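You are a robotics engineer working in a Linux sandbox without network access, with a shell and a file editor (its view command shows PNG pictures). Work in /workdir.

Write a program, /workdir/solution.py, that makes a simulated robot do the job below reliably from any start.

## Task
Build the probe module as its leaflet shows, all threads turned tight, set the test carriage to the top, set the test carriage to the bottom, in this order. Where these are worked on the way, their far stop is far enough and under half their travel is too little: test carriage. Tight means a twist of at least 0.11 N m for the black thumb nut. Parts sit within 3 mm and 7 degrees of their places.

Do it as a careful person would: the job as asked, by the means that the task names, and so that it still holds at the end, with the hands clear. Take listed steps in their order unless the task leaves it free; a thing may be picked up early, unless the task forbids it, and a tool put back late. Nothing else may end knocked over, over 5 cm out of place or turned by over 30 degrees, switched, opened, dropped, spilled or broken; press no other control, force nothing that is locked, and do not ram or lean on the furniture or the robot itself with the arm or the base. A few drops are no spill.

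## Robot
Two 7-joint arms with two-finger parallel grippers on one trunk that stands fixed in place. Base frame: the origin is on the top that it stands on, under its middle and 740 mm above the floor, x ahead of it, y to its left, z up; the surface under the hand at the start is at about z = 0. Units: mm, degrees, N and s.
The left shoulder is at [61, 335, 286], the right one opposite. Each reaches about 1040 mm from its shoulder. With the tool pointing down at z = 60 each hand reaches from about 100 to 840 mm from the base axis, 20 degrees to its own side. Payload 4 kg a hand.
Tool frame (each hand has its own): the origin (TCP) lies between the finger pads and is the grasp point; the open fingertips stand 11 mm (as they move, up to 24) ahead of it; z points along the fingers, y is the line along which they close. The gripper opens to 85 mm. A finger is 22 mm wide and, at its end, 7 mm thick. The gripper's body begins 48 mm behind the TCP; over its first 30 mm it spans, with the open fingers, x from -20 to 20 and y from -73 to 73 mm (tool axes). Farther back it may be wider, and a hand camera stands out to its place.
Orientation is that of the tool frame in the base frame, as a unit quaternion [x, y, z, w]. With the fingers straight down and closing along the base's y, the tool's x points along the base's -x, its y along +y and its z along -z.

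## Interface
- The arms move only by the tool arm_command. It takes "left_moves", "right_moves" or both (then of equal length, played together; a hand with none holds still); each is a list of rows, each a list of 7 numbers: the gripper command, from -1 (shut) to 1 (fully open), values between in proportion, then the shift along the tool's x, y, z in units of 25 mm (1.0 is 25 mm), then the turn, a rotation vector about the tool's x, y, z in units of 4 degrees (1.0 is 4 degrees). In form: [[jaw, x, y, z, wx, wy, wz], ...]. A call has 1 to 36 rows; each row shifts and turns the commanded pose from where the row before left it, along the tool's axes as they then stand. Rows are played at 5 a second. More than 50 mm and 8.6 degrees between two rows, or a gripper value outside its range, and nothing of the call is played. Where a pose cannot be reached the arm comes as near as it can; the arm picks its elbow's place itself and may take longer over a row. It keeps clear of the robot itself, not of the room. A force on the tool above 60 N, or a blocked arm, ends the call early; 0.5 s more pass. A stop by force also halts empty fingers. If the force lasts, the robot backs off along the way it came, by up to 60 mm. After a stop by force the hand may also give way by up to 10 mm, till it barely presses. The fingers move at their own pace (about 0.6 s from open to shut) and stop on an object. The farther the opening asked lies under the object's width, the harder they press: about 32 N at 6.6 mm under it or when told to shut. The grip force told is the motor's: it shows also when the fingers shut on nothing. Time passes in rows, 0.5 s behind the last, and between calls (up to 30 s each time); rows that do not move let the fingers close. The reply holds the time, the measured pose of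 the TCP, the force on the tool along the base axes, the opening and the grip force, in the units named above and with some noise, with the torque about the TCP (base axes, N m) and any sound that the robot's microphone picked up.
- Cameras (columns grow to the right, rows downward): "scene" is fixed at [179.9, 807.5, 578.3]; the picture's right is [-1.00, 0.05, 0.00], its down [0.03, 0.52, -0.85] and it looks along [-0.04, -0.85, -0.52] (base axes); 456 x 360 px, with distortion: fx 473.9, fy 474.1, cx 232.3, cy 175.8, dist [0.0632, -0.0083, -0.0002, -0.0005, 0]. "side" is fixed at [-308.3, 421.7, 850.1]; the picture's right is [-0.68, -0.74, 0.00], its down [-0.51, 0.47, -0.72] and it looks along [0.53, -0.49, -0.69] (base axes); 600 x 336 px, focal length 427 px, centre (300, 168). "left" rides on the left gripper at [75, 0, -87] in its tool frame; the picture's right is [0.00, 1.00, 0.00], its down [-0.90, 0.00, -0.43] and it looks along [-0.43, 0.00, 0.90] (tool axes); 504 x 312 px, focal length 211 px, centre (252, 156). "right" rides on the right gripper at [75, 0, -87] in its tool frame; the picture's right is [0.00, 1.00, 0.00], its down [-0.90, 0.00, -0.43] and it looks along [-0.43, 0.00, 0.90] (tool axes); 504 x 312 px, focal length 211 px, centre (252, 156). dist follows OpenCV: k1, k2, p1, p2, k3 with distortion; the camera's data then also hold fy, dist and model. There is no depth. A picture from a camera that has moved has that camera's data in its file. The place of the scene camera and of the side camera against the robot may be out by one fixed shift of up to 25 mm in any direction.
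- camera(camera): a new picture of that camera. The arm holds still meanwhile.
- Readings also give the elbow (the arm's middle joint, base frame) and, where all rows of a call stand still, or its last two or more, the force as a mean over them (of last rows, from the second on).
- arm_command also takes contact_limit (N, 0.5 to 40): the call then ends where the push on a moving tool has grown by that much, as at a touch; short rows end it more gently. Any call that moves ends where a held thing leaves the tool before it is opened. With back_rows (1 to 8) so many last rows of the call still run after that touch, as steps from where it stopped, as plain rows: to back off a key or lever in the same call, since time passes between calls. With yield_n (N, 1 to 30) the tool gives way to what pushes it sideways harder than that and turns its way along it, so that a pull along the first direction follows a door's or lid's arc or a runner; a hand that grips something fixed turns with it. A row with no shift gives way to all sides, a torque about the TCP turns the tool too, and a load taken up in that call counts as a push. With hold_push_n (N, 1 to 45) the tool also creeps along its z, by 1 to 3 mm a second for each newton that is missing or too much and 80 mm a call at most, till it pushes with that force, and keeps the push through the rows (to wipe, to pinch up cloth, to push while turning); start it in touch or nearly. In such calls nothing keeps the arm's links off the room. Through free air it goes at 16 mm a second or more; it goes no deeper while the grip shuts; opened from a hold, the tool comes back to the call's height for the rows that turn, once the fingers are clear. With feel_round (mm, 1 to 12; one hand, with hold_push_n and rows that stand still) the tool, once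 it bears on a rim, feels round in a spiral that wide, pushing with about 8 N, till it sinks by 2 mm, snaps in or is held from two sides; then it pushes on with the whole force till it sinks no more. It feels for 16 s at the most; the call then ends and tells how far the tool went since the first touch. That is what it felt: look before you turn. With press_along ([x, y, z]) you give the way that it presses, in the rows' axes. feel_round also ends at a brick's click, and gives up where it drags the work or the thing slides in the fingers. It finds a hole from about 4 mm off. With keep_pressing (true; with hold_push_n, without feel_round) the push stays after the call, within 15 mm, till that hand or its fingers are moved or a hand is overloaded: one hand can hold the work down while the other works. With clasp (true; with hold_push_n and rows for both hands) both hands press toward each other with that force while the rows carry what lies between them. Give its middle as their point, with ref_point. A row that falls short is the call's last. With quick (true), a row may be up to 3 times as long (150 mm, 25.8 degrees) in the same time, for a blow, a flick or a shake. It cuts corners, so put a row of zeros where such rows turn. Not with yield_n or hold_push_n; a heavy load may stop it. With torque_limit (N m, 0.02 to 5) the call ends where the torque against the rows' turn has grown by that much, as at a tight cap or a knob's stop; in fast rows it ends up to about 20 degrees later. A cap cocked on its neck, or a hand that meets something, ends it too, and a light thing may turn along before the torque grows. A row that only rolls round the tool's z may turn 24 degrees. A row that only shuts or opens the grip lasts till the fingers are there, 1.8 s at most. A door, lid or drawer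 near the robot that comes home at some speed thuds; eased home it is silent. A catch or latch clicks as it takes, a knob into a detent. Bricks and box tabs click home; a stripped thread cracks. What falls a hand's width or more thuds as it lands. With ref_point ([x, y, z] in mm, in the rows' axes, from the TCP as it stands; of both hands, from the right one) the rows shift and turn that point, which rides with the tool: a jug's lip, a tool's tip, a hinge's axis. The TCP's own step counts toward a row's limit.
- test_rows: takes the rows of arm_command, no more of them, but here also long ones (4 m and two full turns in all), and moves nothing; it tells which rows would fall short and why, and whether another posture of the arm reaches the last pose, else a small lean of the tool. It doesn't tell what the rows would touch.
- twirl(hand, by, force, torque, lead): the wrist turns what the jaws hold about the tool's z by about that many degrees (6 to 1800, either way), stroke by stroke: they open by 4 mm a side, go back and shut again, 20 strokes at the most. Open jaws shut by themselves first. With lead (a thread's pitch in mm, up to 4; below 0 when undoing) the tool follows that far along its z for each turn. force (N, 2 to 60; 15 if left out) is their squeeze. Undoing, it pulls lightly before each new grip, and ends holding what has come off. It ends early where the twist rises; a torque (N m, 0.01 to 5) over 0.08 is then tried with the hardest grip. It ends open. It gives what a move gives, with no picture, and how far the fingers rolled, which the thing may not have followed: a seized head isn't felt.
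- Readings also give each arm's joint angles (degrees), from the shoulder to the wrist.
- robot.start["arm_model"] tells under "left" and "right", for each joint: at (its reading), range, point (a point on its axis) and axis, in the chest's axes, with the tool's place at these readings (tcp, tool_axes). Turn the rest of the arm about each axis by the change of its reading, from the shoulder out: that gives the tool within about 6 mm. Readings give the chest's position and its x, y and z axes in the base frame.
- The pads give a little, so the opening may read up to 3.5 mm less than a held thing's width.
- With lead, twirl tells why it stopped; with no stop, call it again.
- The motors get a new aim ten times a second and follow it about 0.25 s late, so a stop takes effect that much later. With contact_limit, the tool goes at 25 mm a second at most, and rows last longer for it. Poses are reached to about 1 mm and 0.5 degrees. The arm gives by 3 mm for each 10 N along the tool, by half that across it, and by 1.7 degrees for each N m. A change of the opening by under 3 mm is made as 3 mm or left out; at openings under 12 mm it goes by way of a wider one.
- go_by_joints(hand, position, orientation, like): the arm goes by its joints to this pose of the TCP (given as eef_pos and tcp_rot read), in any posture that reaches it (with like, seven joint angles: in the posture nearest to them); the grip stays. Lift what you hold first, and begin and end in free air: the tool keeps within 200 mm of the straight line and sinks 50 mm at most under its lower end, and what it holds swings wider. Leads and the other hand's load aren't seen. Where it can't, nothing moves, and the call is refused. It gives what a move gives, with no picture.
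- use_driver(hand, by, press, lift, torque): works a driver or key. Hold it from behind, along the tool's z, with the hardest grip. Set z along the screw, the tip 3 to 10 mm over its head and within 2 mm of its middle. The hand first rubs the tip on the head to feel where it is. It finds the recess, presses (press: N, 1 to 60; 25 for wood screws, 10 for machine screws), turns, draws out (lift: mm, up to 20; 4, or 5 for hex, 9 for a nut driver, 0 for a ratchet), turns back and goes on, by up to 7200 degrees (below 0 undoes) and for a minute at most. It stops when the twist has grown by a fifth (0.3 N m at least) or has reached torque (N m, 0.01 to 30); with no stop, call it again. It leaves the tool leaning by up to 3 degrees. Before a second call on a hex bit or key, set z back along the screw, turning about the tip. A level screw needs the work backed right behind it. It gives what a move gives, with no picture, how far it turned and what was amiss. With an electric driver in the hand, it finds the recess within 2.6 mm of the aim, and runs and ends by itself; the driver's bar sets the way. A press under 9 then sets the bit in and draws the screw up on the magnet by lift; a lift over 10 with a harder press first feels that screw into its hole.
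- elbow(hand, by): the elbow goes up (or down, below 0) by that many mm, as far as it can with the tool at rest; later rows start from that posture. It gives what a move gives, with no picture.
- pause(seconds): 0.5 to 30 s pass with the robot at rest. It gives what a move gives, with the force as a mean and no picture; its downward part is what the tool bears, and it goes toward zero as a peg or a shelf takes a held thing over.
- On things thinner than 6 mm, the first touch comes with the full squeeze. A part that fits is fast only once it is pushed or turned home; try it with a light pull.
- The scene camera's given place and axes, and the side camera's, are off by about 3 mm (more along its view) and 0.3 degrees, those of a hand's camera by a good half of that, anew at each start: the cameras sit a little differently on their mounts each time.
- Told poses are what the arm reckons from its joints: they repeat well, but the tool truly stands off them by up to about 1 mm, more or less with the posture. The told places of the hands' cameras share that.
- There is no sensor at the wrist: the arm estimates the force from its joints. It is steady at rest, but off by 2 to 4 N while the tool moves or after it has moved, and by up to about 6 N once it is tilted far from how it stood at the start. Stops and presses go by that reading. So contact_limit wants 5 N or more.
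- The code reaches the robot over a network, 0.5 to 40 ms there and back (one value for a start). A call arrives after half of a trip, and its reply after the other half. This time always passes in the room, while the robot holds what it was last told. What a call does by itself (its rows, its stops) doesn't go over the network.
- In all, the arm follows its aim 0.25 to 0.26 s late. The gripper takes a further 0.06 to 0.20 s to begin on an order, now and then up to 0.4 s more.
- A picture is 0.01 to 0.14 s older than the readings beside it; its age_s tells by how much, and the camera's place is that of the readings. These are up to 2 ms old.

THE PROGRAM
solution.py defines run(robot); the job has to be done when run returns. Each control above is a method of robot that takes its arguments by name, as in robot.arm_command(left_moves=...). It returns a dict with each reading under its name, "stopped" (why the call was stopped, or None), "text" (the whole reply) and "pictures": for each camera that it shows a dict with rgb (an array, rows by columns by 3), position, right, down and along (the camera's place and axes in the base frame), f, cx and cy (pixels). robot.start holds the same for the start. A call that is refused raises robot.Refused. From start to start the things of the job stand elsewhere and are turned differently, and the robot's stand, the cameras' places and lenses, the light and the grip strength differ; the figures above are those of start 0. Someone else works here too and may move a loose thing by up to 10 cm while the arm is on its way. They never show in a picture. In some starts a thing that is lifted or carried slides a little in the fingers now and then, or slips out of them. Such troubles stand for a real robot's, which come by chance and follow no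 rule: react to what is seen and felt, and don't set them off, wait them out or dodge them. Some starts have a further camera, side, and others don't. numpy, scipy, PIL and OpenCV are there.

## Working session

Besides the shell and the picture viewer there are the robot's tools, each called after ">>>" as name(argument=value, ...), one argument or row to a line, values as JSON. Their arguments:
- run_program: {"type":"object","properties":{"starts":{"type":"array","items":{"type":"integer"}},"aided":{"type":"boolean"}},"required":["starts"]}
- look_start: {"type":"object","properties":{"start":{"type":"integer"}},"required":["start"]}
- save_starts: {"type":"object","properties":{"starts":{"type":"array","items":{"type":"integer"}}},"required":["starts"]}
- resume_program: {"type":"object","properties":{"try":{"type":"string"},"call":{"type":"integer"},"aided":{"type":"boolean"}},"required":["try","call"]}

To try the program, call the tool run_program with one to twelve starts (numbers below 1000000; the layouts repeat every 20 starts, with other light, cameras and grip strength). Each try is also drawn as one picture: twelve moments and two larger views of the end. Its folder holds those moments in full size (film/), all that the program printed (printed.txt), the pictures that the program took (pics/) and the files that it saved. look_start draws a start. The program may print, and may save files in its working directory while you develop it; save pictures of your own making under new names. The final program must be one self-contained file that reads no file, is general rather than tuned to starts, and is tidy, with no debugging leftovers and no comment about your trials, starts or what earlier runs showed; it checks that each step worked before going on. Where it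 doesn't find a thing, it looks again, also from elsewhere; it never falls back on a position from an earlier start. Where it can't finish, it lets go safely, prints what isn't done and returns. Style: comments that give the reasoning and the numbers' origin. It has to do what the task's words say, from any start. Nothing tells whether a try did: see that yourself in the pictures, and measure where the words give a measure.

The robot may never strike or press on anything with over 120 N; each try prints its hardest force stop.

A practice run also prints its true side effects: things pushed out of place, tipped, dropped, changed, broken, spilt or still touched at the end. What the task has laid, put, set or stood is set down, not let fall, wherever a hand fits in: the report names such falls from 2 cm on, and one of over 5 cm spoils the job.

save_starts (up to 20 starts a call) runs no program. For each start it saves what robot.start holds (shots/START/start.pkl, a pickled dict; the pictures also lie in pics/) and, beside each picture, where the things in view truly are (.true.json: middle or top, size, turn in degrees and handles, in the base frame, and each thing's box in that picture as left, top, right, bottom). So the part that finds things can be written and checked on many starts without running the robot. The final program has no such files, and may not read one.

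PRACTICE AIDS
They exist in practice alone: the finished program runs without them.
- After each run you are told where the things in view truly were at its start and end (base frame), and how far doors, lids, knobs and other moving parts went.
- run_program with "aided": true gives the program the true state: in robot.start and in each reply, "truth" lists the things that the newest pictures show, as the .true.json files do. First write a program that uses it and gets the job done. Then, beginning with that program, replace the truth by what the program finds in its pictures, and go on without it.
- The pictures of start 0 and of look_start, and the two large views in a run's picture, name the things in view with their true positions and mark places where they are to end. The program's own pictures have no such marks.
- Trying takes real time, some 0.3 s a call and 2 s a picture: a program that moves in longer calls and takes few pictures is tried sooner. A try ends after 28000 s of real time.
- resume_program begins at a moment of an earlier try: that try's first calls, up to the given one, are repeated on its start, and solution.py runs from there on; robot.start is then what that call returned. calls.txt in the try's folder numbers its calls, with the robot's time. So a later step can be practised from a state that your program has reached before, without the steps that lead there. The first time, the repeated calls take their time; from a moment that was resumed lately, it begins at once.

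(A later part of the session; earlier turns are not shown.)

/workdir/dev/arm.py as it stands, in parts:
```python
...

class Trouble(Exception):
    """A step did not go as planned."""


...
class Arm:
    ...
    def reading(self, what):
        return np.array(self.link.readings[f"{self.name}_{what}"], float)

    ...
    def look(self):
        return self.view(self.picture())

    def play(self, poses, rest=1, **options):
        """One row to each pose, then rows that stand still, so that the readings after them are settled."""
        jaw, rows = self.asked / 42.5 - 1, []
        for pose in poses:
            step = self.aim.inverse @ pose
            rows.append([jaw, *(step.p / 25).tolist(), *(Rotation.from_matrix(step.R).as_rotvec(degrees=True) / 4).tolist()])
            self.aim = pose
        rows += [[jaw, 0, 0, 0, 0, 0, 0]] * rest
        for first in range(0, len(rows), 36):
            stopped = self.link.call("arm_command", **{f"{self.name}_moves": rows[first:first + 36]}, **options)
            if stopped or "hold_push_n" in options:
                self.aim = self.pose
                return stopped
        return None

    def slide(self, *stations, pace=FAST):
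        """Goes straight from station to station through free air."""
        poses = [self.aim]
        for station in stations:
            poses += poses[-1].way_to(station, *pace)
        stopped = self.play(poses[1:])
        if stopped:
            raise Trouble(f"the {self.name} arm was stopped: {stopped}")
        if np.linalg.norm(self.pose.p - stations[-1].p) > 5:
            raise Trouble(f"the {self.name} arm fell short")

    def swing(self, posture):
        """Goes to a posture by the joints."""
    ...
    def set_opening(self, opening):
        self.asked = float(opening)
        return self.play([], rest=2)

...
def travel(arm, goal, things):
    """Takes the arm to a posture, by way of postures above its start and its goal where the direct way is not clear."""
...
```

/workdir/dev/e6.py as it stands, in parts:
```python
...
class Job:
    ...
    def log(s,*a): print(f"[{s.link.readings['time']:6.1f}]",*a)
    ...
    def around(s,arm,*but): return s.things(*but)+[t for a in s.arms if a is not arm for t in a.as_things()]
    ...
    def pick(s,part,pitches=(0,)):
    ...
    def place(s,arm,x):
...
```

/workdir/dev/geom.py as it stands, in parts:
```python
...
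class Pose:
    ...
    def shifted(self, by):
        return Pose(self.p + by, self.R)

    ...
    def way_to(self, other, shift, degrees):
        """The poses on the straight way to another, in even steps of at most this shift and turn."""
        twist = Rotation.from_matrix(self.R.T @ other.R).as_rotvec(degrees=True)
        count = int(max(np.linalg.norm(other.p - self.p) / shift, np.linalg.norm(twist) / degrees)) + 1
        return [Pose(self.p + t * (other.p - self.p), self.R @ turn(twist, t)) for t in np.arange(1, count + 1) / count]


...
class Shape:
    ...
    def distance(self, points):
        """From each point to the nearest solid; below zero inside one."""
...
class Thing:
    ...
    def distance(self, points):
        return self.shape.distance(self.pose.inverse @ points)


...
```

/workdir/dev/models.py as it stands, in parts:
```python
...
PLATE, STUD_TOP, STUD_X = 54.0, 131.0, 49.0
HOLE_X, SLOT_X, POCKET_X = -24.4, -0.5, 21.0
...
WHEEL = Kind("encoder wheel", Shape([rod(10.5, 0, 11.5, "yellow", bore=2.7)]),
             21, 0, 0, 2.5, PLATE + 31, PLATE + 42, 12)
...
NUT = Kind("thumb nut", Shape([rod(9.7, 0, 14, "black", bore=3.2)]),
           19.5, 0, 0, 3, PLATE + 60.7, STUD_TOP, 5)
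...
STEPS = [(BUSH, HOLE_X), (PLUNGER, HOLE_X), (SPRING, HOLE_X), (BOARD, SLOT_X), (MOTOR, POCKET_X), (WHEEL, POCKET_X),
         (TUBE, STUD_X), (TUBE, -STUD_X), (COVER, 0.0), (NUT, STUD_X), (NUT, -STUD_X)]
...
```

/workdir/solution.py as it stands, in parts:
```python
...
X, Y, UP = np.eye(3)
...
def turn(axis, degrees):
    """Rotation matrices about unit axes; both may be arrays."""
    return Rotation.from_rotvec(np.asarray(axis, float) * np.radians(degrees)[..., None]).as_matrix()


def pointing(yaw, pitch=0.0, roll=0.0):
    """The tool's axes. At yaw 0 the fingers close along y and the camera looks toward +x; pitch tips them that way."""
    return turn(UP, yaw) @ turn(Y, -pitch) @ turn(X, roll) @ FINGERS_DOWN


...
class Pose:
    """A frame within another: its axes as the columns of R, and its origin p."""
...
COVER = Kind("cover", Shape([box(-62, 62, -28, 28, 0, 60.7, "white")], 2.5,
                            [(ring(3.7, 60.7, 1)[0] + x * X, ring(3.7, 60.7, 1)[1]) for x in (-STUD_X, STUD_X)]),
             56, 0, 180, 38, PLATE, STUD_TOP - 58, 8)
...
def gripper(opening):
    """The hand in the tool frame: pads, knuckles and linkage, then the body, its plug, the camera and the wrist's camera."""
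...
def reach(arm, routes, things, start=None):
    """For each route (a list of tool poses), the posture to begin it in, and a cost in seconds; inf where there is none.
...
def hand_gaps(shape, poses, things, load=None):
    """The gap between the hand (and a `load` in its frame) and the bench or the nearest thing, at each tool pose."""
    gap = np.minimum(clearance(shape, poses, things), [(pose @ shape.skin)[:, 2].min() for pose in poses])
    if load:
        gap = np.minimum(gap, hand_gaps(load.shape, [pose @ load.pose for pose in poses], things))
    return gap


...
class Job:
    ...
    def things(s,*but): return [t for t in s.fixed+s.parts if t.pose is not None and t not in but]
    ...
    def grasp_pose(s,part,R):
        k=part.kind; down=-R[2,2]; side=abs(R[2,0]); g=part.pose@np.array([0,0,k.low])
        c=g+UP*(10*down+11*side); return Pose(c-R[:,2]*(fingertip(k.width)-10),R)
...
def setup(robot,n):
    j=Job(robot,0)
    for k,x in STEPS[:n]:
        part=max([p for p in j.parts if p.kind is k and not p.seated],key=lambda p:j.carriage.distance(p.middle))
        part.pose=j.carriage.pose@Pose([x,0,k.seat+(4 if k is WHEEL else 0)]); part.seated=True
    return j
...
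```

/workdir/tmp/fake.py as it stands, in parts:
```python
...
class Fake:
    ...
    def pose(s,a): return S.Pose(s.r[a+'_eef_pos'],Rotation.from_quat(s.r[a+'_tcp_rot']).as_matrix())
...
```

```bash
cd /workdir && cat dev/build.py dev/head.py dev/geom.py; cat runs/008_start0/printed.txt | head -150
```

```text
import sys
mods=sys.argv[1:] or ['job']
src=''.join(open(f'/workdir/dev/{m}.py').read() for m in ['head','geom','chain','models','see']+(['find'] if __import__('os').path.exists('/workdir/dev/find.py') else [])+['arm']+mods)
open('/workdir/solution.py','w').write(src); compile(src,'s','exec'); print(len(src.splitlines()),'lines')
"""Builds the probe module on its test stand, then runs the test carriage to the top and to the bottom."""

from collections import namedtuple
from functools import cached_property, lru_cache

import cv2
import numpy as np
from scipy.spatial.distance import cdist
from scipy.spatial.transform import Rotation

# ----------------------------------------------------------------------------- geometry

X, Y, UP = np.eye(3)
FINGERS_DOWN = np.diag([-1.0, 1.0, -1.0])


def unit(v):
    v = np.asarray(v, float)
    return v / np.maximum(np.linalg.norm(v, axis=-1, keepdims=True), 1e-9)


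def turn(axis, degrees):
    """Rotation matrices about unit axes; both may be arrays."""
    return Rotation.from_rotvec(np.asarray(axis, float) * np.radians(degrees)[..., None]).as_matrix()


def pointing(yaw, pitch=0.0, roll=0.0):
    """The tool's axes. At yaw 0 the fingers close along y and the camera looks toward +x; pitch tips them that way."""
    return turn(UP, yaw) @ turn(Y, -pitch) @ turn(X, roll) @ FINGERS_DOWN


def wrap(degrees, period=360.0):
    return (degrees + period / 2) % period - period / 2


def angle(a, b):
    return float(np.degrees(np.arccos(np.clip(unit(a) @ unit(b), -1, 1))))


def lattice(*ticks):
    return np.stack(np.meshgrid(*ticks, indexing="ij"), -1).reshape(-1, len(ticks)).astype(float)


class Pose:
    """A frame within another: its axes as the columns of R, and its origin p."""

    def __init__(self, p=(0.0, 0.0, 0.0), R=np.eye(3)):
        self.p, self.R = np.array(p, float), np.array(R, float)

    def __matmul__(self, other):
        if isinstance(other, Pose):
            return Pose(self.R @ other.p + self.p, self.R @ other.R)
        return np.asarray(other, float) @ self.R.T + self.p

    @property
    def inverse(self):
        return Pose(-self.p @ self.R, self.R.T)

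    @property
    def z(self):
        return self.R[:, 2]

    @property
    def yaw(self):
        """The heading of the y axis, which stays level when a hand is pitched or a part is laid on its side."""
        return float(np.degrees(np.arctan2(-self.R[0, 1], self.R[1, 1])))

    @property
    def tilt(self):
        return angle(self.z, UP)

    def shifted(self, by):
        return Pose(self.p + by, self.R)

    def turned(self, degrees):
        """Turned about its own z."""
        return Pose(self.p, self.R @ turn(UP, degrees))

    def way_to(self, other, shift, degrees):
        """The poses on the straight way to another, in even steps of at most this shift and turn."""
        twist = Rotation.from_matrix(self.R.T @ other.R).as_rotvec(degrees=True)
        count = int(max(np.linalg.norm(other.p - self.p) / shift, np.linalg.norm(twist) / degrees)) + 1
        return [Pose(self.p + t * (other.p - self.p), self.R @ turn(twist, t)) for t in np.arange(1, count + 1) / count]


Solid = namedtuple("Solid", "centre half round bore paint axes")


def box(x0, x1, y0, y1, z0, z1, paint=None, well=None, axes=np.eye(3)):
    """A block; `well` is half the size (x, y) of an opening in its top."""
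    low, high = np.array([x0, y0, z0], float), np.array([x1, y1, z1], float)
    return Solid(axes @ (low + high) / 2, np.abs(high - low) / 2, False, well, paint, axes)


def rod(radius, z0, z1, paint=None, at=(0.0, 0.0), bore=None, axes=np.eye(3)):
    """A cylinder along the z of `axes`; `bore` is the radius of a hole through it."""
    centre = axes @ np.array([at[0], at[1], (z0 + z1) / 2])
    return Solid(centre, np.array([radius, radius, abs(z1 - z0) / 2]), True, bore, paint, axes)


def stroke(a, b, spacing):
    """Points along a straight edge, and its direction at each."""
    a, b = np.array(a, float), np.array(b, float)
    count = max(2, round(np.linalg.norm(b - a) / spacing))
    return a + (np.arange(count)[:, None] + 0.5) / count * (b - a), np.tile(unit(b - a), (count, 1))


def ring(radius, z, spacing):
    """Points along a circle about the z axis, and its direction at each."""
    a = np.linspace(0, 2 * np.pi, max(10, round(2 * np.pi * radius / spacing)), endpoint=False)
    c, s = np.cos(a), np.sin(a)
    return np.stack([radius * c, radius * s, z + 0 * a], 1), np.stack([-s, c, 0 * a], 1)


def joined(pieces):
    return tuple(np.vstack(column) for column in zip(*pieces))


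class Shape:
    """A rigid thing made of blocks and cylinders, in a frame of its own; `marks` are further edges to be seen on it."""

    def __init__(self, solids, spacing=1.5, marks=()):
        self.solids, self.spacing = solids, spacing
        self.centre = np.array([s.centre for s in solids])
        self.half = np.array([s.half for s in solids])
        self.axes = np.array([s.axes for s in solids])
        self.round = np.array([s.round for s in solids])
        self.creases = joined(self.edges(spacing) + list(marks))
        self.skin = joined(self.edges(max(spacing, 5)))[0]
        self.middle = (self.skin.min(0) + self.skin.max(0)) / 2
        self.radius = np.linalg.norm(self.skin - self.middle, axis=1).max()

    def edges(self, spacing):
        found = []
        for s in self.solids:
            x, y, z = s.half
            if s.round:
                pieces = [ring(r, h, spacing) for r in (x, s.bore) if r for h in {-z, z}]
            else:
                loops = [(x, y, -z), (x, y, z)] + ([(*s.bore, z)] if s.bore else [])
                around = [(1, 1), (-1, 1), (-1, -1), (1, -1)]
                pieces = [stroke((i * x, j * y, -z), (i * x, j * y, z), spacing) for i, j in around]
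                pieces += [stroke((i * a, j * b, h), (k * a, m * b, h), spacing)
                           for a, b, h in loops for (i, j), (k, m) in zip(around, around[1:] + around[:1])]
            found += [(p @ s.axes.T + s.centre, way @ s.axes.T) for p, way in pieces]
        return found

    def outline(self, eye):
        """The creases, and the lines along which the cylinders turn away from an eye."""
        pieces = [self.creases]
        for s in self.solids:
            if s.round and s.half[2] > 1:
                e = (eye - s.centre) @ s.axes
                grazing = np.arccos(min(1.0, s.half[0] / max(np.hypot(e[0], e[1]), 1e-6)))
                for a in np.arctan2(e[1], e[0]) + np.array([grazing, -grazing]):
                    x, y = s.half[0] * np.cos(a), s.half[0] * np.sin(a)
                    p, way = stroke((x, y, -s.half[2]), (x, y, s.half[2]), self.spacing)
                    pieces.append((p @ s.axes.T + s.centre, way @ s.axes.T))
        return joined(pieces)

    def hit(self, eye, points, grow=-0.1):
        """How far (0 at the eye, 1 at the point) each sight line runs till it meets each solid; inf for a miss."""
        o = np.einsum("mi,mij->mj", eye - self.centre, self.axes)
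        d = np.einsum("ni,mij->nmj", points - eye, self.axes, optimize=True) + 1e-9
        half = np.maximum(self.half + grow, 1e-3)
        a, b = (-half - o) / d, (half - o) / d
        enter, leave = np.minimum(a, b), np.maximum(a, b)
        if self.round.any():
            r = self.round
            dd = (d[:, r, :2] ** 2).sum(-1)
            od = (d[:, r, :2] * o[r, :2]).sum(-1)
            square = od ** 2 - dd * ((o[r, :2] ** 2).sum(-1) - half[r, 0] ** 2)
            root = np.sqrt(np.maximum(square, 0))
            enter[:, r, :2] = np.where(square > 0, (-od - root) / dd, np.inf)[..., None]
            leave[:, r, :2] = ((-od + root) / dd)[..., None]
        enter, leave = enter.max(-1), leave.min(-1)
        return np.where((enter < leave) & (enter > 0), enter, np.inf)

    def distance(self, points):
        """From each point to the nearest solid; below zero inside one."""
        nearest = np.full(points.shape[:-1], np.inf)
        for s in self.solids:
            x, y, z = np.abs(np.moveaxis((points - s.centre) @ s.axes, -1, 0))
            over = [np.hypot(x, y) - s.half[0]] if s.round else [x - s.half[0], y - s.half[1]]
            over.append(z - s.half[2])
            outside = np.sqrt(sum(np.maximum(o, 0) ** 2 for o in over))
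            nearest = np.minimum(nearest, outside + np.minimum(np.maximum.reduce(over), 0))
        return nearest


class Thing:
    """A shape and where it is believed to be; the pose is None while that is unknown."""

    def __init__(self, shape, pose=None):
        self.shape, self.pose = shape, pose

    @property
    def middle(self):
        return self.pose @ self.shape.middle

    def distance(self, points):
        return self.shape.distance(self.pose.inverse @ points)


def clearance(shape, poses, things, enough=30.0):
    """The gap between a shape at each of some poses and the nearest thing; no more than `enough` is told."""
    p, R = np.array([pose.p for pose in poses]), np.array([pose.R for pose in poses])
    middles = R @ shape.middle + p
    gap = np.full(len(p), enough)
    for thing in things:
        near = thing.distance(middles) < shape.radius + enough
        if not near.any():
            continue
        # Two solids come nearest on an edge of one or the other, so each one's edges are tried against the other.
        mine = thing.distance(shape.skin @ R[near].transpose(0, 2, 1) + p[near, None]).min(1)
        skin = thing.pose @ thing.shape.skin
        skin = skin[cdist(skin, middles[near]).min(1) < shape.radius + enough]
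        theirs = shape.distance((skin - p[near, None]) @ R[near]).min(1, initial=enough)
        gap[near] = np.minimum(gap[near], np.minimum(mine, theirs))
    return gap

[   2.1] PICK guide bush right yaw 15 tilt 0 q [ 78.  35.  -0.  97.   0.  48. 117.] gap 13.0 cpu 0.1
[   9.5] there [-0.61  0.38 -0.08]
[  11.2] settled [-0.31  0.38 -0.08] 35.1
[  12.3]   single [ 0.27  0.31 -0.  ] -0.0 0.96
[  12.3]   single [-0.39  0.33  0.  ] 0.0 0.89
[  12.3]   both [ 0.22  0.38 -0.76] 0.91
[  13.4] near [ 0.38 -0.78 -0.62]
[  15.3] down None [0.28 0.82 0.48] [1.7 0.1 1.5]
[  16.4] shut None 21.9 31.8 [0.38 0.82 0.48] [1.7 0.2 1.5]
[  19.1]   in hand [-0.22  0.52 -0.  ] -0.0 0.67 [-0.46  0.41 -0.12] -2.0 0.71 w 21.9
[  19.1] PLACE yaw -3 q [ 55.  29.   0.  92.   0.  59. 122.] gap 1.9
[  23.6]   in hand [-0.66  0.34 -0.  ] 0.0 0.54 [-0.15  0.45 -0.46] 1.1 0.57 w 21.9
[  23.6]   in hand [-0.13  0.33 -0.  ] -0.0 0.58 [ 0.14  0.23 -1.09] -2.0 0.62 w 21.9
[  23.6]   stand single [-0.04  0.36  0.  ] -0.21 0.74
[  23.6]   stand single [-0.08 -0.23 -0.  ] -0.18 0.71
[  23.6]   stand both [-0.09  0.18  0.2 ] -0.17 0.72
[  24.9] over [ 0.26 -0.24 15.04]
[  26.9] insert stopped in row 7 (right hand): the force on the tool changed by as much as was asked; the commanded pose now lies on the row's line, as far along as the tool got [ 0.76  0.36 10.14] [ 0.1 -0.3  0.8] .0], [0.0, 1.0, 0.0], [0.0, 0.0, 1.0]]
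stopped in row 7 (right hand): the force on the tool changed by as much as was asked; the commanded pose now lies on the row's line, as far along as the tool got
[  31.8] feel stopped in row 3 (right hand): it sank and bears again, or is held from two sides; the commanded pose is now the measured one [-0.14 -1.34 -0.36] [0.1 0.2 1.5] time: 31.8
left_eef_pos: [350.2, 328.5, 590.1]
left_tcp_rot: [-0.338, 0.925, -0.058, 0.162]
left_wrist_force: [-2.2, -0.4, -1.0]
left_mean force: [-2.24, -0.32, -0.99]
left_moment: [0.18, -0.28, -0.09]
left_gripper_width: 85.2
left_gripper_force: 0.0
left_joint angles: [0.4, -9.9, 0.2, 64.7, 0.1, 105.3, 139.8]
left_elbow: [-12.2, 335.9, 699.9]
right_eef_pos: [271.2, 54.6, 80.6]
right_tcp_rot: [0.029, 1.0, 0.001, 0.008]
right_wrist_force: [0.1, 0.2, 1.5]
right_mean force: [0.02, -0.98, 7.83]
right_moment: [0.03, 0.14, -0.04]
right_gripper_width: 21.6
right_gripper_force: 31.7
right_joint angles: [58.7, 34.5, -4.2, 106.4, 5.0, 38.8, 110.7]
right_elbow: [187.9, -129.8, 633.0]
right joints allow a turn about the tool's z of: [310.0, -120.0]
the right tool went since the first touch: [-1.1, -1.7, -10.4]
chest position: [-0.0, -0.0, 285.9]
chest axes: [[1.0, 0.0, 0.0], [0.0, 1.0, 0.0], [0.0, 0.0, 1.0]]
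stopped in row 3 (right hand): it sank and bears again, or is held from two sides; the commanded pose is now the measured one
[  33.3] press None [-0.14 -1.24 -0.36] [-1.5 -3.4 14. ] 21.6 time: 33.3
left_eef_pos: [350.1, 328.5, 590.1]
left_tcp_rot: [-0.338, 0.925, -0.058, 0.162]
left_wrist_force: [-2.1, -0.4, -1.0]
left_mean force: [-2.22, -0.33, -0.99]
left_moment: [0.19, -0.27, -0.08]
left_gripper_width: 85.2
left_gripper_force: 0.0
left_joint angles: [0.4, -9.9, 0.2, 64.7, 0.1, 105.3, 139.8]
left_elbow: [-12.2, 335.9, 699.9]
right_eef_pos: [271.2, 54.7, 80.6]
right_tcp_rot: [0.029, 1.0, 0.001, 0.008]
right_wrist_force: [-1.5, -3.4, 14.0]
right_mean force: [-1.45, -3.08, 13.08]
right_moment: [-0.04, 0.2, -0.04]
right_gripper_width: 21.6
right_gripper_force: 32.0
right_joint angles: [58.6, 34.5, -4.3, 106.4, 5.1, 38.8, 110.6]
right_elbow: [187.9, -129.8, 633.0]
right joints allow a turn about the tool's z of: [310.0, -120.0]
chest position: [-0.0, -0.0, 285.9]
chest axes: [[1.0, 0.0, 0.0001], [0.0, 1.0, 0.0], [-0.0001, 0.0, 1.0]]
[  34.3] ease [-0.24 -1.24 -0.36] [-0.5 -1.7  8. ]
[  35.8] open [-0.24 -1.34 -0.46] [0.  0.  0.7] 27.6
[  38.4]   seated [-2.12  0.22  4.86] 0.77
[  38.4] PICK plunger right yaw -30 tilt 0 q [65. 47. -0. 72.  0. 62. 85.] gap 30.0 cpu 0.1
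[  40.8] there [ 0.28 -0.1  -0.41]
[  42.1] settled [ 0.18 -0.2  -0.01] 31.5
[  43.2]   single [ 0.65  0.9  -0.  ] 0.0 0.94
[  43.2]   single [ 0.17  0.85 -0.  ] 0.0 0.69
[  43.2]   both [ 0.6   0.8  -0.85] 0.76
[  44.3] near [ 0.1   0.29 -0.05]
[  46.0] down None [-0.   -0.4  -0.55] [1.7 0.1 0.1]
[  47.3] shut None 17.7 31.3 [ 0.6  -0.2   0.35] [ 1.2  0.  -0.5]
[  50.0]   in hand [-0.05 -0.41  0.  ] -0.0 0.49 [-2.75 -0.53  3.63] -0.7 0.57 w 17.7
[  50.0] PLACE yaw -6 q [ 55.  27.   0.  90.   0.  63. 119.] gap 2.1
[  55.1]   in hand [-0.05 -0.36  0.  ] -0.0 0.34 [-2.14 -0.41  2.39] -0.6 0.39 w 17.7
[  55.1]   in hand [-0.08 -0.28  0.  ] -0.0 0.33 [-1.39 -0.34  3.45] 1.0 0.37 w 17.7
[  55.1]   stand single [-0.19  0.36  0.  ] -0.17 0.71
[  55.1]   stand single [-0.29  0.12 -0.  ] -0.15 0.71
[  55.1]   stand both [-0.21  0.28 -0.03] -0.17 0.71
[  56.5] over [ 0.05  0.72 39.48]
[  60.7] insert stopped in row 18 (right hand): the force on the tool changed by as much as was asked; the commanded pose now lies on the row's line, as far along as the tool got [ 0.25 -0.58  1.78] [1.3 0.4 3.1] 0], [0.0, 1.0, 0.0], [0.0, 0.0, 1.0]]
stopped in row 18 (right hand): the force on the tool changed by as much as was asked; the commanded pose now lies on the row's line, as far along as the tool got
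[  62.2] press None [ 0.25 -0.38  1.78] [ 1.1 -0.1  5.1] 17.7 
[  63.1] ease [ 0.25 -0.38  1.78] [1.2 0.  4.9]
[  64.2] open [ 0.25 -0.08  0.58] [1.  0.9 2.5] 24.3
[  66.7]   seated [-0.12 -0.05  1.5 ] 0.73
[  66.7] PICK spring right yaw -45 tilt 0 q [68. 54. -0. 57.  0. 69. 67.] gap 10.5 cpu 0.1
[  69.7] there [0.  0.5 0.2]
[  70.9] settled [ 0.2 -0.   0.2] 24.3
[  72.0]   single [-0.01  1.04 -0.  ] 0.0 0.91
[  72.0]   single [0.3  0.29 0.  ] -0.0 0.72
[  72.0]   both [-0.19  0.82 -0.4 ] 0.77
[  73.2] near [ 0.19 -0.02  0.9 ]
[  75.0] down None [ 0.39  0.38 -0.2 ] [ 0.3 -0.9  2.2]
[  76.3] shut None 12.0 32.4 [ 0.39  0.38 -0.2 ] [ 0.3 -1.   2.1]
[  78.9]   in hand [-0.8  -0.04  0.  ] -0.0 0.46 [-3.42  0.4   2.84] -0.7 0.51 w 12.0
[  78.9] PLACE yaw -6 q [ 55.  29.   0.  93.  -0.  59. 120.] gap 5.6
[  84.9]   in hand [-1.87  0.24 -0.  ] 0.0 0.37 [-0.43  0.18 -2.26] -0.3 0.39 w 12.0
[  84.9]   in hand [-0.82 -0.    0.  ] -0.0 0.39 [-3.17  0.23  2.75] -0.7 0.41 w 12.0
[  84.9]   stand single [0.07 0.2  0.  ] -0.18 0.74
[  84.9]   stand single [-0.08  0.06  0.  ] -0.2 0.72
[  84.9]   stand both [0.03 0.16 0.05] -0.18 0.74
[  86.2] over [ 0.51 -0.27 16.14]
[  89.1] insert None [-0.19 -0.07  0.34] [0.  0.3 5.9] 
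[  90.7] press None [-0.19  0.03  0.34] [0.3 0.8 4.2] 12.0 
[  91.6] ease [-0.19 -0.07  0.34] [0.6 1.2 1.8]
[  92.7] open [-0.09  0.03 -0.76] [0.7 1.3 1.2] 19.2
[  95.1]   seated [ 1.24  1.14 -2.9 ] 0.52
[  95.1] PICK sensor board right yaw 23 tilt 0 q [ 56.  68.  -0.  27.   0.  85. 146.] gap 7.0 cpu 0.0
[  99.9] there [-0.04 -0.05 -0.17]
[ 101.4] settled [-0.04  0.05 -0.07] 50.1
[ 102.6]   single [-0.   -0.88 -0.  ] -0.16 0.68
[ 102.6]   single [-0.44 -1.17 -0.  ] -0.84 0.65
[ 102.6]   both [ 0.04 -0.95 -1.  ] 0.66
[ 103.7] near [ 0.86 -0.65 -1.07]
[ 105.4] down None [-0.34  0.65  0.33] [0.7 0.1 4.5]
[ 107.0] shut None 36.0 32.1 [-0.34  0.65  0.43] [0.7 0.1 4.5]
[ 109.6]   in hand [-0.49  0.58  0.  ] -0.0 0.61 [-1.23  0.67  0.96] -0.1 0.6 w 36.0
[ 109.6] PLACE yaw 0 q [ 55.  28.   0.  92.  -0.  60. 125.] gap 10.9
[ 115.2]   in hand [-0.62  0.59 -0.  ] 0.0 0.53 [-0.9   0.54  0.53] 0.3 0.53 w 36.0
[ 115.2]   in hand [-0.66  0.61  0.  ] -0.0 0.54 [-0.49  0.58 -0.32] -0.2 0.53 w 36.0
[ 115.2]   stand single [-0.16  0.16 -0.  ] -0.18 0.76
[ 115.2]   stand single [ 0.  0. -0.] -0.18 0.78
[ 115.2]   stand both [-0.05  0.1  -0.17] -0.21 0.77
[ 116.5] over [ 0.02 -0.23 13.87]
[ 118.4] insert stopped in row 7 (right hand): the force on the tool changed by as much as was asked; the commanded pose now lies on the row's line, as far along as the tool got [-0.08  1.37  9.47] [ 2.  -0.5  1.5] .0], [0.0, 1.0, 0.0], [0.0, 0.0, 1.0]]
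stopped in row 7 (right hand): the force on the tool changed by as much as was asked; the commanded pose now lies on the row's line, as far along as the tool got
[ 125.5] feel stopped in row 3 (right hand): it sank and bears again, or is held from two sides; the commanded pose is now the measured one [ 0.92 -2.33  0.37] [ 0.1 -1.   1.4] time: 125.5
left_eef_pos: [350.2, 328.5, 590.1]
left_tcp_rot: [-0.338, 0.925, -0.058, 0.162]
left_wrist_force: [-2.1, -0.1, -0.9]
left_mean force: [-2.13, -0.08, -0.96]
left_moment: [0.12, -0.27, -0.12]
left_gripper_width: 85.2
left_gripper_force: 0.1
left_joint angles: [0.4, -9.9, 0.2, 64.7, 0.2, 105.3, 139.8]
left_elbow: [-12.2, 335.9, 699.9]
right_eef_pos: [295.6, 53.5, 96.7]
right_tcp_rot: [0.005, 1.0, -0.001, 0.015]
right_wrist_force: [0.1, -1.0, 1.4]
right_mean force: [0.99, -1.37, 8.19]
right_moment: [0.07, -0.1, 0.08]
right_gripper_width: 36.0
right_gripper_force: 31.2
right_joint angles: [58.3, 33.5, -1.6, 103.7, 3.5, 42.0, 117.3]
```

View /workdir/start0/pics/000_scene.png

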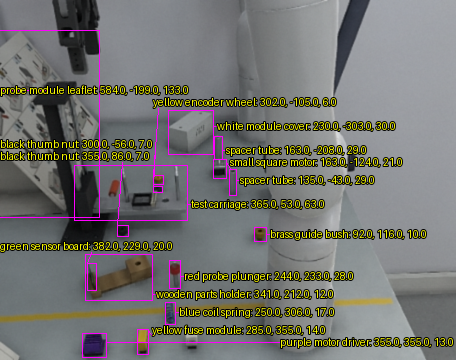

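```bash
cd /workdir && export OMP_NUM_THREADS=1 OPENBLAS_NUM_THREADS=1 && python dev/build.py e6 e7 && cat > tmp/t14.py <<'E'
import sys; sys.path.insert(0,'/workdir/tmp')
from fake import *
from solution import *
r=Fake(0); j=setup(r,8); cover=[p for p in j.parts if p.kind is COVER][0]; cover.pose=Pose([190,-350,0],turn(UP,147+90.))
for arm in j.arms:
  for y in (237.,57.):
    for pt in (-30,-15,0,15,30):
        g=j.grasp_pose(cover,pointing(y,pt*1.)); h=g@Pose([0,0,-50]); a=h@Pose([-70,0,-10])
        print(arm.name,y,pt,[reach(arm,[[P]],j.things())[1].round(1) for P in(a,h,g)],reach(arm,[[h,g]],j.things()),hand_gaps(gripper(70),[a,h,g],j.things(cover)))
E
cd tmp && python t14.py
```

```text
884 lines
left 237.0 -30 [array([inf]), array([inf]), array([inf])] (array([[  84.25,   83.13,  -75.43,    7.85,   92.01,  127.99, -143.52]]), array([inf])) [-49.95 -44.33 -23.36]
left 237.0 -15 [array([inf]), array([inf]), array([inf])] (array([[  80.42,   69.32,  -81.26,    8.57,   78.13,  112.46, -143.64]]), array([inf])) [-49.97  -5.13  -3.74]
left 237.0 0 [array([inf]), array([6.9]), array([6.9])] (array([[  79.04,   65.03,   -0.06,   33.39,    0.06,   81.59, -136.08]]), array([6.9])) [-19.09   8.11   8.11]
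left 237.0 15 [array([6.8]), array([6.6]), array([6.6])] (array([[  72.92,   53.78,   -0.13,   60.1 ,  -13.53,   57.11, -123.52]]), array([6.59])) [-5.02 29.24 19.26]
left 237.0 30 [array([6.2]), array([5.9]), array([5.9])] (array([[ 65.99,  49.62,  -0.28,  76.8 , -37.77,  42.69, -97.32]]), array([5.94])) [ 6.1  30.   27.53]
left 57.0 -30 [array([1.2]), array([1.4]), array([1.4])] (array([[ 66.01,  49.6 ,  -0.29,  76.82, -37.78,  42.67,  82.68]]), array([1.44])) [30.   30.   27.53]
left 57.0 -15 [array([1.9]), array([2.1]), array([2.1])] (array([[ 72.93,  53.76,  -0.13,  60.13, -13.53,  57.09,  56.47]]), array([2.09])) [30.   23.58 19.26]
left 57.0 0 [array([2.3]), array([2.4]), array([2.4])] (array([[79.05, 65.01, -0.06, 33.43,  0.06, 81.57, 43.91]]), array([2.4])) [30.    2.56  2.56]
left 57.0 15 [array([inf]), array([inf]), array([inf])] (array([[ 80.42,  69.31, -81.27,   8.57,  78.11, 112.44,  36.36]]), array([inf])) [ 11.61 -42.92 -32.07]
left 57.0 30 [array([inf]), array([inf]), array([inf])] (array([[ 84.25,  83.13, -75.43,   7.85,  92.01, 127.99,  36.48]]), array([inf])) [-34.03 -49.97 -49.73]
right 237.0 -30 [array([inf]), array([inf]), array([inf])] (array([[ -27.03,   58.45,  103.59,  155.36,  -39.03,   84.54, -128.49]]), array([inf])) [-49.95 -44.33 -23.36]
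right 237.0 -15 [array([inf]), array([inf]), array([inf])] (array([[-174.91,  -47.74,  -63.8 ,  156.51,  -42.28,   74.34, -155.02]]), array([inf])) [-49.97  -5.13  -3.74]
right 237.0 0 [array([inf]), array([inf]), array([inf])] (array([[-128.89,  -47.9 ,  -61.46,  154.48,  -46.95,   63.1 ,  160.77]]), array([inf])) [-19.09   8.11   8.11]
right 237.0 15 [array([inf]), array([inf]), array([inf])] (array([[-106.61,  -56.51,  -72.11,  146.58,  -43.93,   62.19,  124.88]]), array([inf])) [-5.02 29.24 19.26]
right 237.0 30 [array([inf]), array([6.8]), array([inf])] (array([[ 83.77,  65.34,  97.06, 139.88, -38.23,  66.74, 101.92]]), array([inf])) [ 6.1  30.   27.53]
right 57.0 -30 [array([2.2]), array([7.1]), array([inf])] (array([[ 83.79,  65.34,  97.06, 139.88, -38.23,  66.74, -78.09]]), array([inf])) [30.   30.   27.53]
right 57.0 -15 [array([11.5]), array([inf]), array([inf])] (array([[-106.59,  -56.51,  -72.11,  146.58,  -43.92,   62.2 ,  -55.13]]), array([inf])) [30.   23.58 19.26]
right 57.0 0 [array([inf]), array([inf]), array([inf])] (array([[-128.87,  -47.91,  -61.44,  154.48,  -46.94,   63.1 ,  -19.24]]), array([inf])) [30.    2.56  2.56]
right 57.0 15 [array([inf]), array([inf]), array([inf])] (array([[-174.91,  -47.73,  -63.78,  156.52,  -42.26,   74.32,   24.99]]), array([inf])) [ 11.61 -42.92 -32.07]
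right 57.0 30 [array([inf]), array([inf]), array([inf])] (array([[-27.04,  58.44, 103.6 , 155.37, -39.02,  84.52,  51.53]]), array([inf])) [-34.03 -49.97 -49.73]
```

```bash
cd /workdir && ls runs/008_start0 runs/008_start0/pics | head -120; tail -30 runs/008_start0/calls.txt; tail -30 runs/008_start0/printed.txt | cut -c1-250
```

```text
runs/008_start0:
calls.txt
film
film.png
pics
printed.txt
solution.py

runs/008_start0/pics:
000_left.json
000_left.png
000_right.json
000_right.png
000_scene.json
000_scene.png
000_side.json
000_side.png
008_right.json
008_right.png
011_right.json
011_right.png
018_right.json
018_right.png
021_right.json
021_right.png
024_right.json
024_right.png
026_right.json
026_right.png
028_right.json
028_right.png
037_right.json
037_right.png
040_right.json
040_right.png
043_right.json
043_right.png
050_right.json
050_right.png
054_right.json
054_right.png
056_right.json
056_right.png
058_right.json
058_right.png
067_right.json
067_right.png
070_right.json
070_right.png
073_right.json
073_right.png
080_right.json
080_right.png
084_right.json
084_right.png
086_right.json
086_right.png
088_right.json
088_right.png
097_right.json
097_right.png
102_right.json
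102_right.png
104_right.json
104_right.png
111_right.json
111_right.png
116_right.json
116_right.png
118_right.json
118_right.png
120_right.json
120_right.png
123_right.json
123_right.png
131_right.json
131_right.png
139_left.json
139_left.png
141_left.json
141_left.png
148_left.json
148_left.png
152_left.json
152_left.png
155_left.json
155_left.png
157_left.json
157_left.png
165_left.json
165_left.png
169_left.json
169_left.png
171_left.json
171_left.png
178_left.json
178_left.png
181_left.json
181_left.png
183_left.json
183_left.png
186_left.json
186_left.png
188_left.json
188_left.png
196_left.json
196_left.png
199_left.json
199_left.png
202_left.json
202_left.png
208_left.json
208_left.png
211_left.json
211_left.png
214_left.json
214_left.png
216_left.json
216_left.png
224_left.json
197 246.0 s camera
198 247.0 s arm_command
199 248.7 s arm_command
200 250.0 s arm_command
201 251.6 s arm_command
202 252.7 s arm_command
203 252.7 s camera
204 255.7 s go_by_joints
205 256.4 s arm_command
206 256.4 s camera
207 257.7 s arm_command
208 257.7 s camera
209 258.8 s arm_command
210 258.8 s camera
211 265.1 s arm_command
212 266.6 s arm_command
213 267.6 s arm_command
214 268.7 s arm_command
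215 270.1 s arm_command
216 271.1 s arm_command
217 271.1 s camera
218 275.6 s go_by_joints
219 277.3 s arm_command
220 277.4 s camera
221 278.5 s arm_command
222 278.5 s camera
223 279.6 s arm_command
224 280.9 s arm_command
225 282.4 s arm_command
226 283.5 s arm_command
[ 257.7]   stand single [-0.55 -0.24  0.  ] -0.06 0.74
[ 257.7]   stand both [-0.7  -0.33  0.1 ] -0.07 0.75
[ 258.8] over [ 0.02 -0.38 81.97]
[ 265.1] insert None [-0.28 -0.08  0.07] [-0.3 -0.9  6.4] 
[ 266.6] press None [-0.28 -0.28  0.07] [0.  0.5 6.9] 14.4 
[ 267.6] ease [-0.28 -0.28  0.07] [ 0.6 -0.1  1.6]
[ 268.7] open [-0.28 -0.28  0.07] [0.6 0.4 1.3] 21.6
[ 271.1]   seated [-1.3   0.18  0.37] 0.69
[ 271.1] PICK cover left yaw 59 tilt 0 q [70. 50. -0. 65.  0. 65. 51.] gap 30.0 cpu 0.0
[ 275.6] there [-0.35 -0.3  -0.4 ]
[ 277.3] settled [ 0.45 -0.   -0.1 ] 70.5
[ 278.5]   single [ 1.67 -4.11 -0.  ] 0.19 -0.01
[ 278.5]   single [-1.31  3.02  0.  ] -0.22 0.0
[ 278.5]   both [-1.32  3.01 -0.  ] -0.01
[ 279.6] near [-0.08 -0.41  1.11]
[ 280.9] down stopped in row 4 (left hand): the force on the tool changed by as much as was asked; the commanded pose now lies on the row's line, as far along as the tool got [ 0.22  0.09 18.61] [-2.8  1.1  2.4]
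[ 282.4] shut None 0.0 22.0 [ 0.12 -1.71 26.41] [-1.2  0.4  8.5]
Traceback (most recent call last):
  File "solution.py", line 864, in run
    arm=j.pick(part); j.place(arm,x)
  File "solution.py", line 822, in pick
    if g.tilt>175: arm.slide(arm.pose.shifted([0,0,25]),pace=(8,8)); arm.slide(h.shifted([0,0,30]))
                   ~~~~~~~~~^^^^^^^^^^^^^^^^^^^^^^^^^^^^^^^^^^^^^^^
  File "solution.py", line 646, in slide
    raise Trouble(f"the {self.name} arm was stopped: {stopped}")
<run_path>.Trouble: the left arm was stopped: stopped in row 4 (left hand): the held thing left the tool; the commanded pose is now the measured one
```

```bash
cd /workdir && export OMP_NUM_THREADS=1 OPENBLAS_NUM_THREADS=1 && cat > dev/e7.py <<'E'
def setup(robot,n):
    j=Job(robot,0)
    for k,x in STEPS[:n]:
        part=max([p for p in j.parts if p.kind is k and not p.seated],key=lambda p:j.carriage.distance(p.middle))
        part.pose=j.carriage.pose@Pose([x,0,k.seat+(4 if k is WHEEL else 0)]); part.seated=True
    return j
def goto(j,arm,P):
    q,c=reach(arm,[[P]],j.things()); print('cost',c,hand_gaps(arm.hand,[P],j.things())); travel(arm,q[0],j.around(arm)); arm.play([],rest=1)
def run(robot):
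    j=setup(robot,8); L,R=j.arms; j.active=L; S=j.carriage.pose
    cover=[p for p in j.parts if p.kind is COVER][0]; cover.pose=Pose([190,-350,0],turn(UP,147+90.))
    t=S@Pose([POCKET_X,0,101+24+6],pointing(0.)); L.set_opening(10); goto(j,L,t.shifted([0,0,50])); L.slide(t)
    st=L.play(t.way_to(t.shifted([0,0,-9]),1.2,8),contact_limit=6); j.log('touch',L.pose.p-S.p,L.reading('wrist_force'))
    for f in(10,20,35):
        L.play([],rest=8,hold_push_n=f); j.log('push',f,L.pose.p-S.p,L.reading('wrist_force'))
    L.slide(t.shifted([0,0,60])); L.set_opening(85)
    for P in(Pose([10,-85,85],pointing(90.,35.)),Pose([-5,85,75],pointing(-90.,45.))):
        try: goto(j,L,S@P); L.look()
        except Trouble as e: print(e)
    arm=j.pick(cover,(0,-15,15,-30,30)); j.place(arm,0.)
    nut=max([p for p in j.parts if p.kind is NUT],key=lambda p:j.carriage.distance(p.middle)); arm=j.pick(nut); j.place(arm,-STUD_X); arm.look()
E
python dev/build.py e6 e7 && cd tmp && python fake.py | cut -c1-200
```

```text
885 lines
cost [0.81] [29.47]
[   7.6] touch [ 21.   0. 122.] [0. 0. 0.]
[   9.7] push 10 [ 21.   0. 122.] [0. 0. 0.]
[  11.8] push 20 [ 21.   0. 122.] [0. 0. 0.]
[  13.9] push 35 [ 21.   0. 122.] [0. 0. 0.]
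cost [2.85] [25.5]
cost [inf] [30.]
no clear way for the left arm
[  23.3] PICK cover left yaw 57 tilt 15 q [ 73.  54.  -0.  60. -14.  57.  56.] gap 19.3 cpu 0.0
[  27.2] there [-0.  0. -0.]
[  28.3] settled [-0.  0. -0.] 70.0
[  28.3]   single [0. 0. 0.] 0.0 1.0
[  28.3]   both [0. 0. 0.] 1.0
[  29.2] near [-0.  0.  0.]
[  31.1] down None [-0.  0. -0.] [0. 0. 0.]
[  32.0] shut None 15.0 0.0 [-0.  0. -0.] [0. 0. 0.]
[  35.0]   in hand [-0.  0. -0.] -0.0 1.0 [-0.  0. -0.] -0.0 1.0 w 15.0
[  35.0] PLACE yaw 180 q [ 56.  12.   0. 116.  18.  45. -67.] gap 13.6
[  44.7]   in hand [ 0.  0. -0.] 0.0 1.0 [ 0.  0. -0.] 0.0 1.0 w 15.0
[  44.7]   in hand [-0. -0. -0.] -0.0 1.0 [-0. -0. -0.] -0.0 1.0 w 15.0
[  44.7]   stand single [0. 0. 0.] -0.0 1.0
[  44.7]   stand single [0. 0. 0.] -0.0 1.0
[  44.7]   stand both [0. 0. 0.] -0.0 1.0
[  45.6] over [-0. -0. 82.]
[  51.9] insert None [-0. -0. -2.] [0. 0. 0.] 
[  53.4] press None [-0. -0. -2.] [0. 0. 0.] 15.0 
[  54.3] ease [-0. -0. -2.] [0. 0. 0.]
[  55.2] open [-0. -0. -2.] [0. 0. 0.] 63.0
[  57.6]   seated [0. 0. 0.] 1.0
[  57.6] PICK thumb nut left yaw -165 tilt 0 q [ 67.  32.  -0. 104.   0.  44. -82.] gap 3.9 cpu 0.1
[  61.1] there [-0.  0. -0.]
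[  62.2] settled [-0.  0. -0.] 33.0
[  63.3]   single [0. 0. 0.] 0.0 1.0
[  63.3]   single [0. 0. 0.] 0.0 1.0
[  63.3]   both [0. 0. 0.] 1.0
[  64.4] near [ 0.  0. -0.]
[  66.1] down None [ 0.  0. -0.] [0. 0. 0.]
[  67.0] shut None 15.0 0.0 [ 0.  0. -0.] [0. 0. 0.]
[  69.6]   in hand [0. 0. 0.] 0.0 1.0 [0. 0. 0.] 0.0 1.0 w 15.0
[  69.6] PLACE yaw -60 q [  72.   22.   36.  110.  -16.   53. -148.] gap 3.3
[  77.3]   in hand [ 0.  0. -0.] -0.0 1.0 [ 0.  0. -0.] -0.0 1.0 w 15.0
[  77.3]   in hand [ 0.  0. -0.] 0.0 1.0 [ 0.  0. -0.] 0.0 1.0 w 15.0
[  77.3]   stand single [0. 0. 0.] -0.0 1.0
[  77.3]   stand single [0. 0. 0.] -0.0 1.0
[  77.3]   stand both [0. 0. 0.] -0.0 1.0
[  78.2] over [-0.   0.  21.3]
[  80.9] insert None [-0.   0.  10.3] [0. 0. 0.] 
1.8778843879699707
```

>>> resume_program(
  try="runs/008_start0",
  call=217,
)

```text
start 0: the program crashed; ended at 285 s after 9 calls; force stops 0; side effects: none; picture: runs/009_start0/film.png
truly, at the start (base frame, mm): brass guide bush middle [92.0, 116.0, 10.0], turned -79.0 degrees; red probe plunger middle [244.0, 233.0, 28.0], turned -174.0 degrees; blue coil spring middle [250.0, 306.0, 17.0], turned 58.0 degrees; green sensor board middle [382.0, 229.0, 20.0], turned -67.0 degrees; small square motor middle [163.0, -124.0, 21.0], turned 91.0 degrees; spacer tube middle [135.0, -43.0, 29.0], turned -44.0 degrees; spacer tube middle [163.0, -208.0, 29.0], turned 21.0 degrees; white module cover middle [230.0, -303.0, 30.0], turned 149.0 degrees; yellow encoder wheel middle [302.0, -105.0, 6.0], turned 110.0 degrees; black thumb nut middle [355.0, 86.0, 7.0], turned 80.0 degrees; black thumb nut middle [300.0, -56.0, 7.0], turned -7.0 degrees; test carriage middle [365.0, 53.0, 63.0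], slid to 0.0 (shut 0.0, open 150.0); probe module leaflet middle [584.0, -199.0, 133.0], turned -89.0 degrees; wooden parts holder middle [341.0, 212.0, 12.0], turned -67.0 degrees; purple motor driver middle [355.0, 355.0, 13.0], turned -90.0 degrees; yellow fuse module middle [285.0, 355.0, 14.0], turned -90.0 degrees
truly, at the end (base frame, mm): brass guide bush middle [271.0, 55.0, 55.0], turned -100.0 degrees; red probe plunger middle [271.0, 55.0, 59.0], turned -151.0 degrees; blue coil spring middle [271.0, 56.0, 92.0], turned 98.0 degrees; green sensor board middle [297.0, 54.0, 75.0], turned -90.0 degrees; small square motor middle [316.0, 55.0, 76.0], turned 90.0 degrees; spacer tube middle [246.0, 55.0, 84.0], turned -45.0 degrees; spacer tube middle [344.0, 55.0, 84.0], turned 23.0 degrees; white module cover middle [166.0, -333.0, 30.0], turned 148.0 degrees; yellow encoder wheel middle [316.0, 55.0, 94.0], turned 103.0 degrees; black thumb nut middle [355.0, 86.0, 7.0], turned 80.0 degrees; black thumb nut middle [300.0, -56.0, 7.0], turned -7.0 degrees; test carriage middle [365.0, 53.0, 63.0], slid to -0.0 (shut 0.0, open 150.0); wooden parts holder middle [341.0, 212.0, 12.0], turned -67.0 degrees; yellow fuse module middle [285.0, 355.0, 14.0], turned -90.0 degrees; purple motor driver middle [355.0, 355.0, 13.0], turned -90.0 degrees; white safety link middle [215.0, 355.0, 14.0], turned -90.0 degrees
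truly, parts that move: test carriage slides from 0 (shut) to 150 (open) mm: 0 at the start, 0 to 0 on the way, -0 at the end
cost [0.23] [29.4]
[ 278.0] touch [ 21.6  -0.4 125.7] [-1.9 -1.6  0.5]
[ 280.1] push 10 [ 21.8  -0.6 125.4] [-2.9  1.9 10.3]
[ 282.2] push 20 [ 21.6  -0.6 124.3] [-5.2  3.7 21.4]
[ 284.3] push 35 [ 21.8  -0.8 124.2] [-7.3  6.2 34.9]
Traceback (most recent call last):
  File "solution.py", line 880, in run
    L.slide(t.shifted([0,0,60])); L.set_opening(85)
    ~~~~~~~^^^^^^^^^^^^^^^^^^^^^
  File "solution.py", line 650, in slide
    raise Trouble(f"the {self.name} arm fell short")
<run_path>.Trouble: the left arm fell short
```

```bash
cd /workdir && export OMP_NUM_THREADS=1 OPENBLAS_NUM_THREADS=1 && python - <<'E'
import re
s=open('dev/arm.py').read()
s=s.replace('''            if stopped or "hold_push_n" in options:
                self.aim = self.pose
                return stopped
''','''            if stopped:
                self.aim = self.pose
                return stopped
            if "hold_push_n" in options:
                self.aim = self.pose.shifted(-GIVE * self.force @ self.pose.z * self.pose.z)
''')
s=s.replace('''    @property
    def opening(self):''','''    @property
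    def force(self):
        return self.reading("wrist_force")

    @property
    def opening(self):''')
s=s.replace('''class Trouble(Exception):''','''GIVE = 0.3    # mm that the arm gives for each newton along the tool


class Trouble(Exception):''')
open('dev/arm.py','w').write(s)
s=open('dev/e7.py').read()
s=s.replace("Pose([190,-350,0],turn(UP,147+90.))","Pose([166,-333,0],turn(UP,148+90.))").replace("L.slide(t.shifted([0,0,60])); L.set","L.slide(t.shifted([0,0,60])); print(L.pose.p-L.aim.p,list(j.link.readings)); L.set")
open('dev/e7.py','w').write(s)
E
python dev/build.py e6 e7 && cd tmp && python fake.py | cut -c1-200 | grep -E "PICK|PLACE|cost|rror"
```

```text
894 lines
cost [0.81] [29.47]
cost [2.85] [25.5]
cost [inf] [30.]
[  23.3] PICK cover left yaw 58 tilt 30 q [ 68.  47.  -0.  83. -41.  38.  84.] gap 11.2 cpu 0.0
[  36.3] PLACE yaw 180 q [  68.   11.    0.  125.   44.   41. -101.] gap 13.6
[  62.8] PICK thumb nut left yaw 180 tilt 0 q [ 47.  33. -27. 107.  21.  45. -85.] gap 3.9 cpu 0.1
[  75.5] PLACE yaw -61 q [  72.   22.   36.  110.  -16.   53. -148.] gap 3.3
```

>>> resume_program(
  try="runs/008_start0",
  call=217,
)

```text
start 0: the program crashed; ended at 295 s after 14 calls; force stops 0; side effects: none; picture: runs/010_start0/film.png
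truly, at the start (base frame, mm): brass guide bush middle [92.0, 116.0, 10.0], turned -79.0 degrees; red probe plunger middle [244.0, 233.0, 28.0], turned -174.0 degrees; blue coil spring middle [250.0, 306.0, 17.0], turned 58.0 degrees; green sensor board middle [382.0, 229.0, 20.0], turned -67.0 degrees; small square motor middle [163.0, -124.0, 21.0], turned 91.0 degrees; spacer tube middle [135.0, -43.0, 29.0], turned -44.0 degrees; spacer tube middle [163.0, -208.0, 29.0], turned 21.0 degrees; white module cover middle [230.0, -303.0, 30.0], turned 149.0 degrees; yellow encoder wheel middle [302.0, -105.0, 6.0], turned 110.0 degrees; black thumb nut middle [355.0, 86.0, 7.0], turned 80.0 degrees; black thumb nut middle [300.0, -56.0, 7.0], turned -7.0 degrees; test carriage middle [365.0, 53.0, 63.0], slid to 0.0 (shut 0.0, open 150.0); probe module leaflet middle [584.0, -199.0, 133.0], turned -89.0 degrees; wooden parts holder middle [341.0, 212.0, 12.0], turned -67.0 degrees; purple motor driver middle [355.0, 355.0, 13.0], turned -90.0 degrees; yellow fuse module middle [285.0, 355.0, 14.0], turned -90.0 degrees
truly, at the end (base frame, mm): brass guide bush middle [271.0, 55.0, 55.0], turned -100.0 degrees; red probe plunger middle [271.0, 55.0, 59.0], turned -151.0 degrees; blue coil spring middle [271.0, 56.0, 92.0], turned 98.0 degrees; green sensor board middle [297.0, 54.0, 75.0], turned -90.0 degrees; small square motor middle [316.0, 55.0, 76.0], turned 90.0 degrees; spacer tube middle [246.0, 55.0, 84.0], turned -45.0 degrees; spacer tube middle [344.0, 55.0, 84.0], turned 23.0 degrees; white module cover middle [166.0, -333.0, 30.0], turned 148.0 degrees; yellow encoder wheel middle [316.0, 55.0, 94.0], turned 103.0 degrees; black thumb nut middle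 [355.0, 86.0, 7.0], turned 80.0 degrees; black thumb nut middle [300.0, -56.0, 7.0], turned -7.0 degrees; test carriage middle [365.0, 53.0, 63.0], slid to -0.0 (shut 0.0, open 150.0); wooden parts holder middle [341.0, 212.0, 12.0], turned -67.0 degrees; probe module leaflet middle [584.0, -199.0, 133.0], turned -89.0 degrees; yellow fuse module middle [285.0, 355.0, 14.0], turned -90.0 degrees; purple motor driver middle [355.0, 355.0, 13.0], turned -90.0 degrees
truly, parts that move: test carriage slides from 0 (shut) to 150 (open) mm: 0 at the start, 0 to 0 on the way, -0 at the end
cost [0.23] [29.4]
[ 278.0] touch [ 21.5  -0.2 125.7] [-2.8 -0.8  0. ]
[ 280.1] push 10 [ 21.8  -0.3 125.4] [-4.3  2.1 10.2]
[ 282.2] push 20 [ 21.8  -0.3 124.5] [-5.5  3.4 19. ]
[ 284.3] push 35 [ 21.9  -0.6 124.4] [-8.   6.5 34.9]
[-0.4  0.2 -4.9] ['stopped', 'text', 'time', 'left_eef_pos', 'left_tcp_rot', 'left_wrist_force', 'left_moment', 'left_gripper_width', 'left_gripper_force', 'left_joint angles', 'left_elbow', 'right_eef_pos', 'right_tcp_rot', 'right_wrist_force', 'right_moment', 'right_gripper_width', 'right_gripper_force', 'right_joint angles', 'right_elbow', "left joints allow a turn about the tool's z of", 'chest position', 'chest axes', 'pictures']
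cost [2.81] [25.5]
cost [inf] [30.]
no clear way for the left arm
[ 294.1] PICK cover left yaw 58 tilt 30 q [ 68.  47.  -0.  83. -41.  38.  84.] gap 11.2 cpu 0.1
Traceback (most recent call last):
  File "solution.py", line 893, in run
    arm=j.pick(cover,(0,-15,15,-30,30)); j.place(arm,0.)
  File "solution.py", line 826, in pick
    s.use(arm); travel(arm,q,s.around(arm)); s.log('there',arm.pose.p-a.p)
                ~~~~~~^^^^^^^^^^^^^^^^^^^^^
  File "solution.py", line 769, in travel
    arm.swing(posture)
    ~~~~~~~~~^^^^^^^^^
  File "solution.py", line 664, in swing
    stopped = self.link.call("go_by_joints", hand=self.name, position=p.tolist(),
  File "solution.py", line 572, in call
    raise Trouble(f"{control} was refused: {refusal}") from None
<run_path>.Trouble: go_by_joints was refused: it found no way there; nothing moved
```

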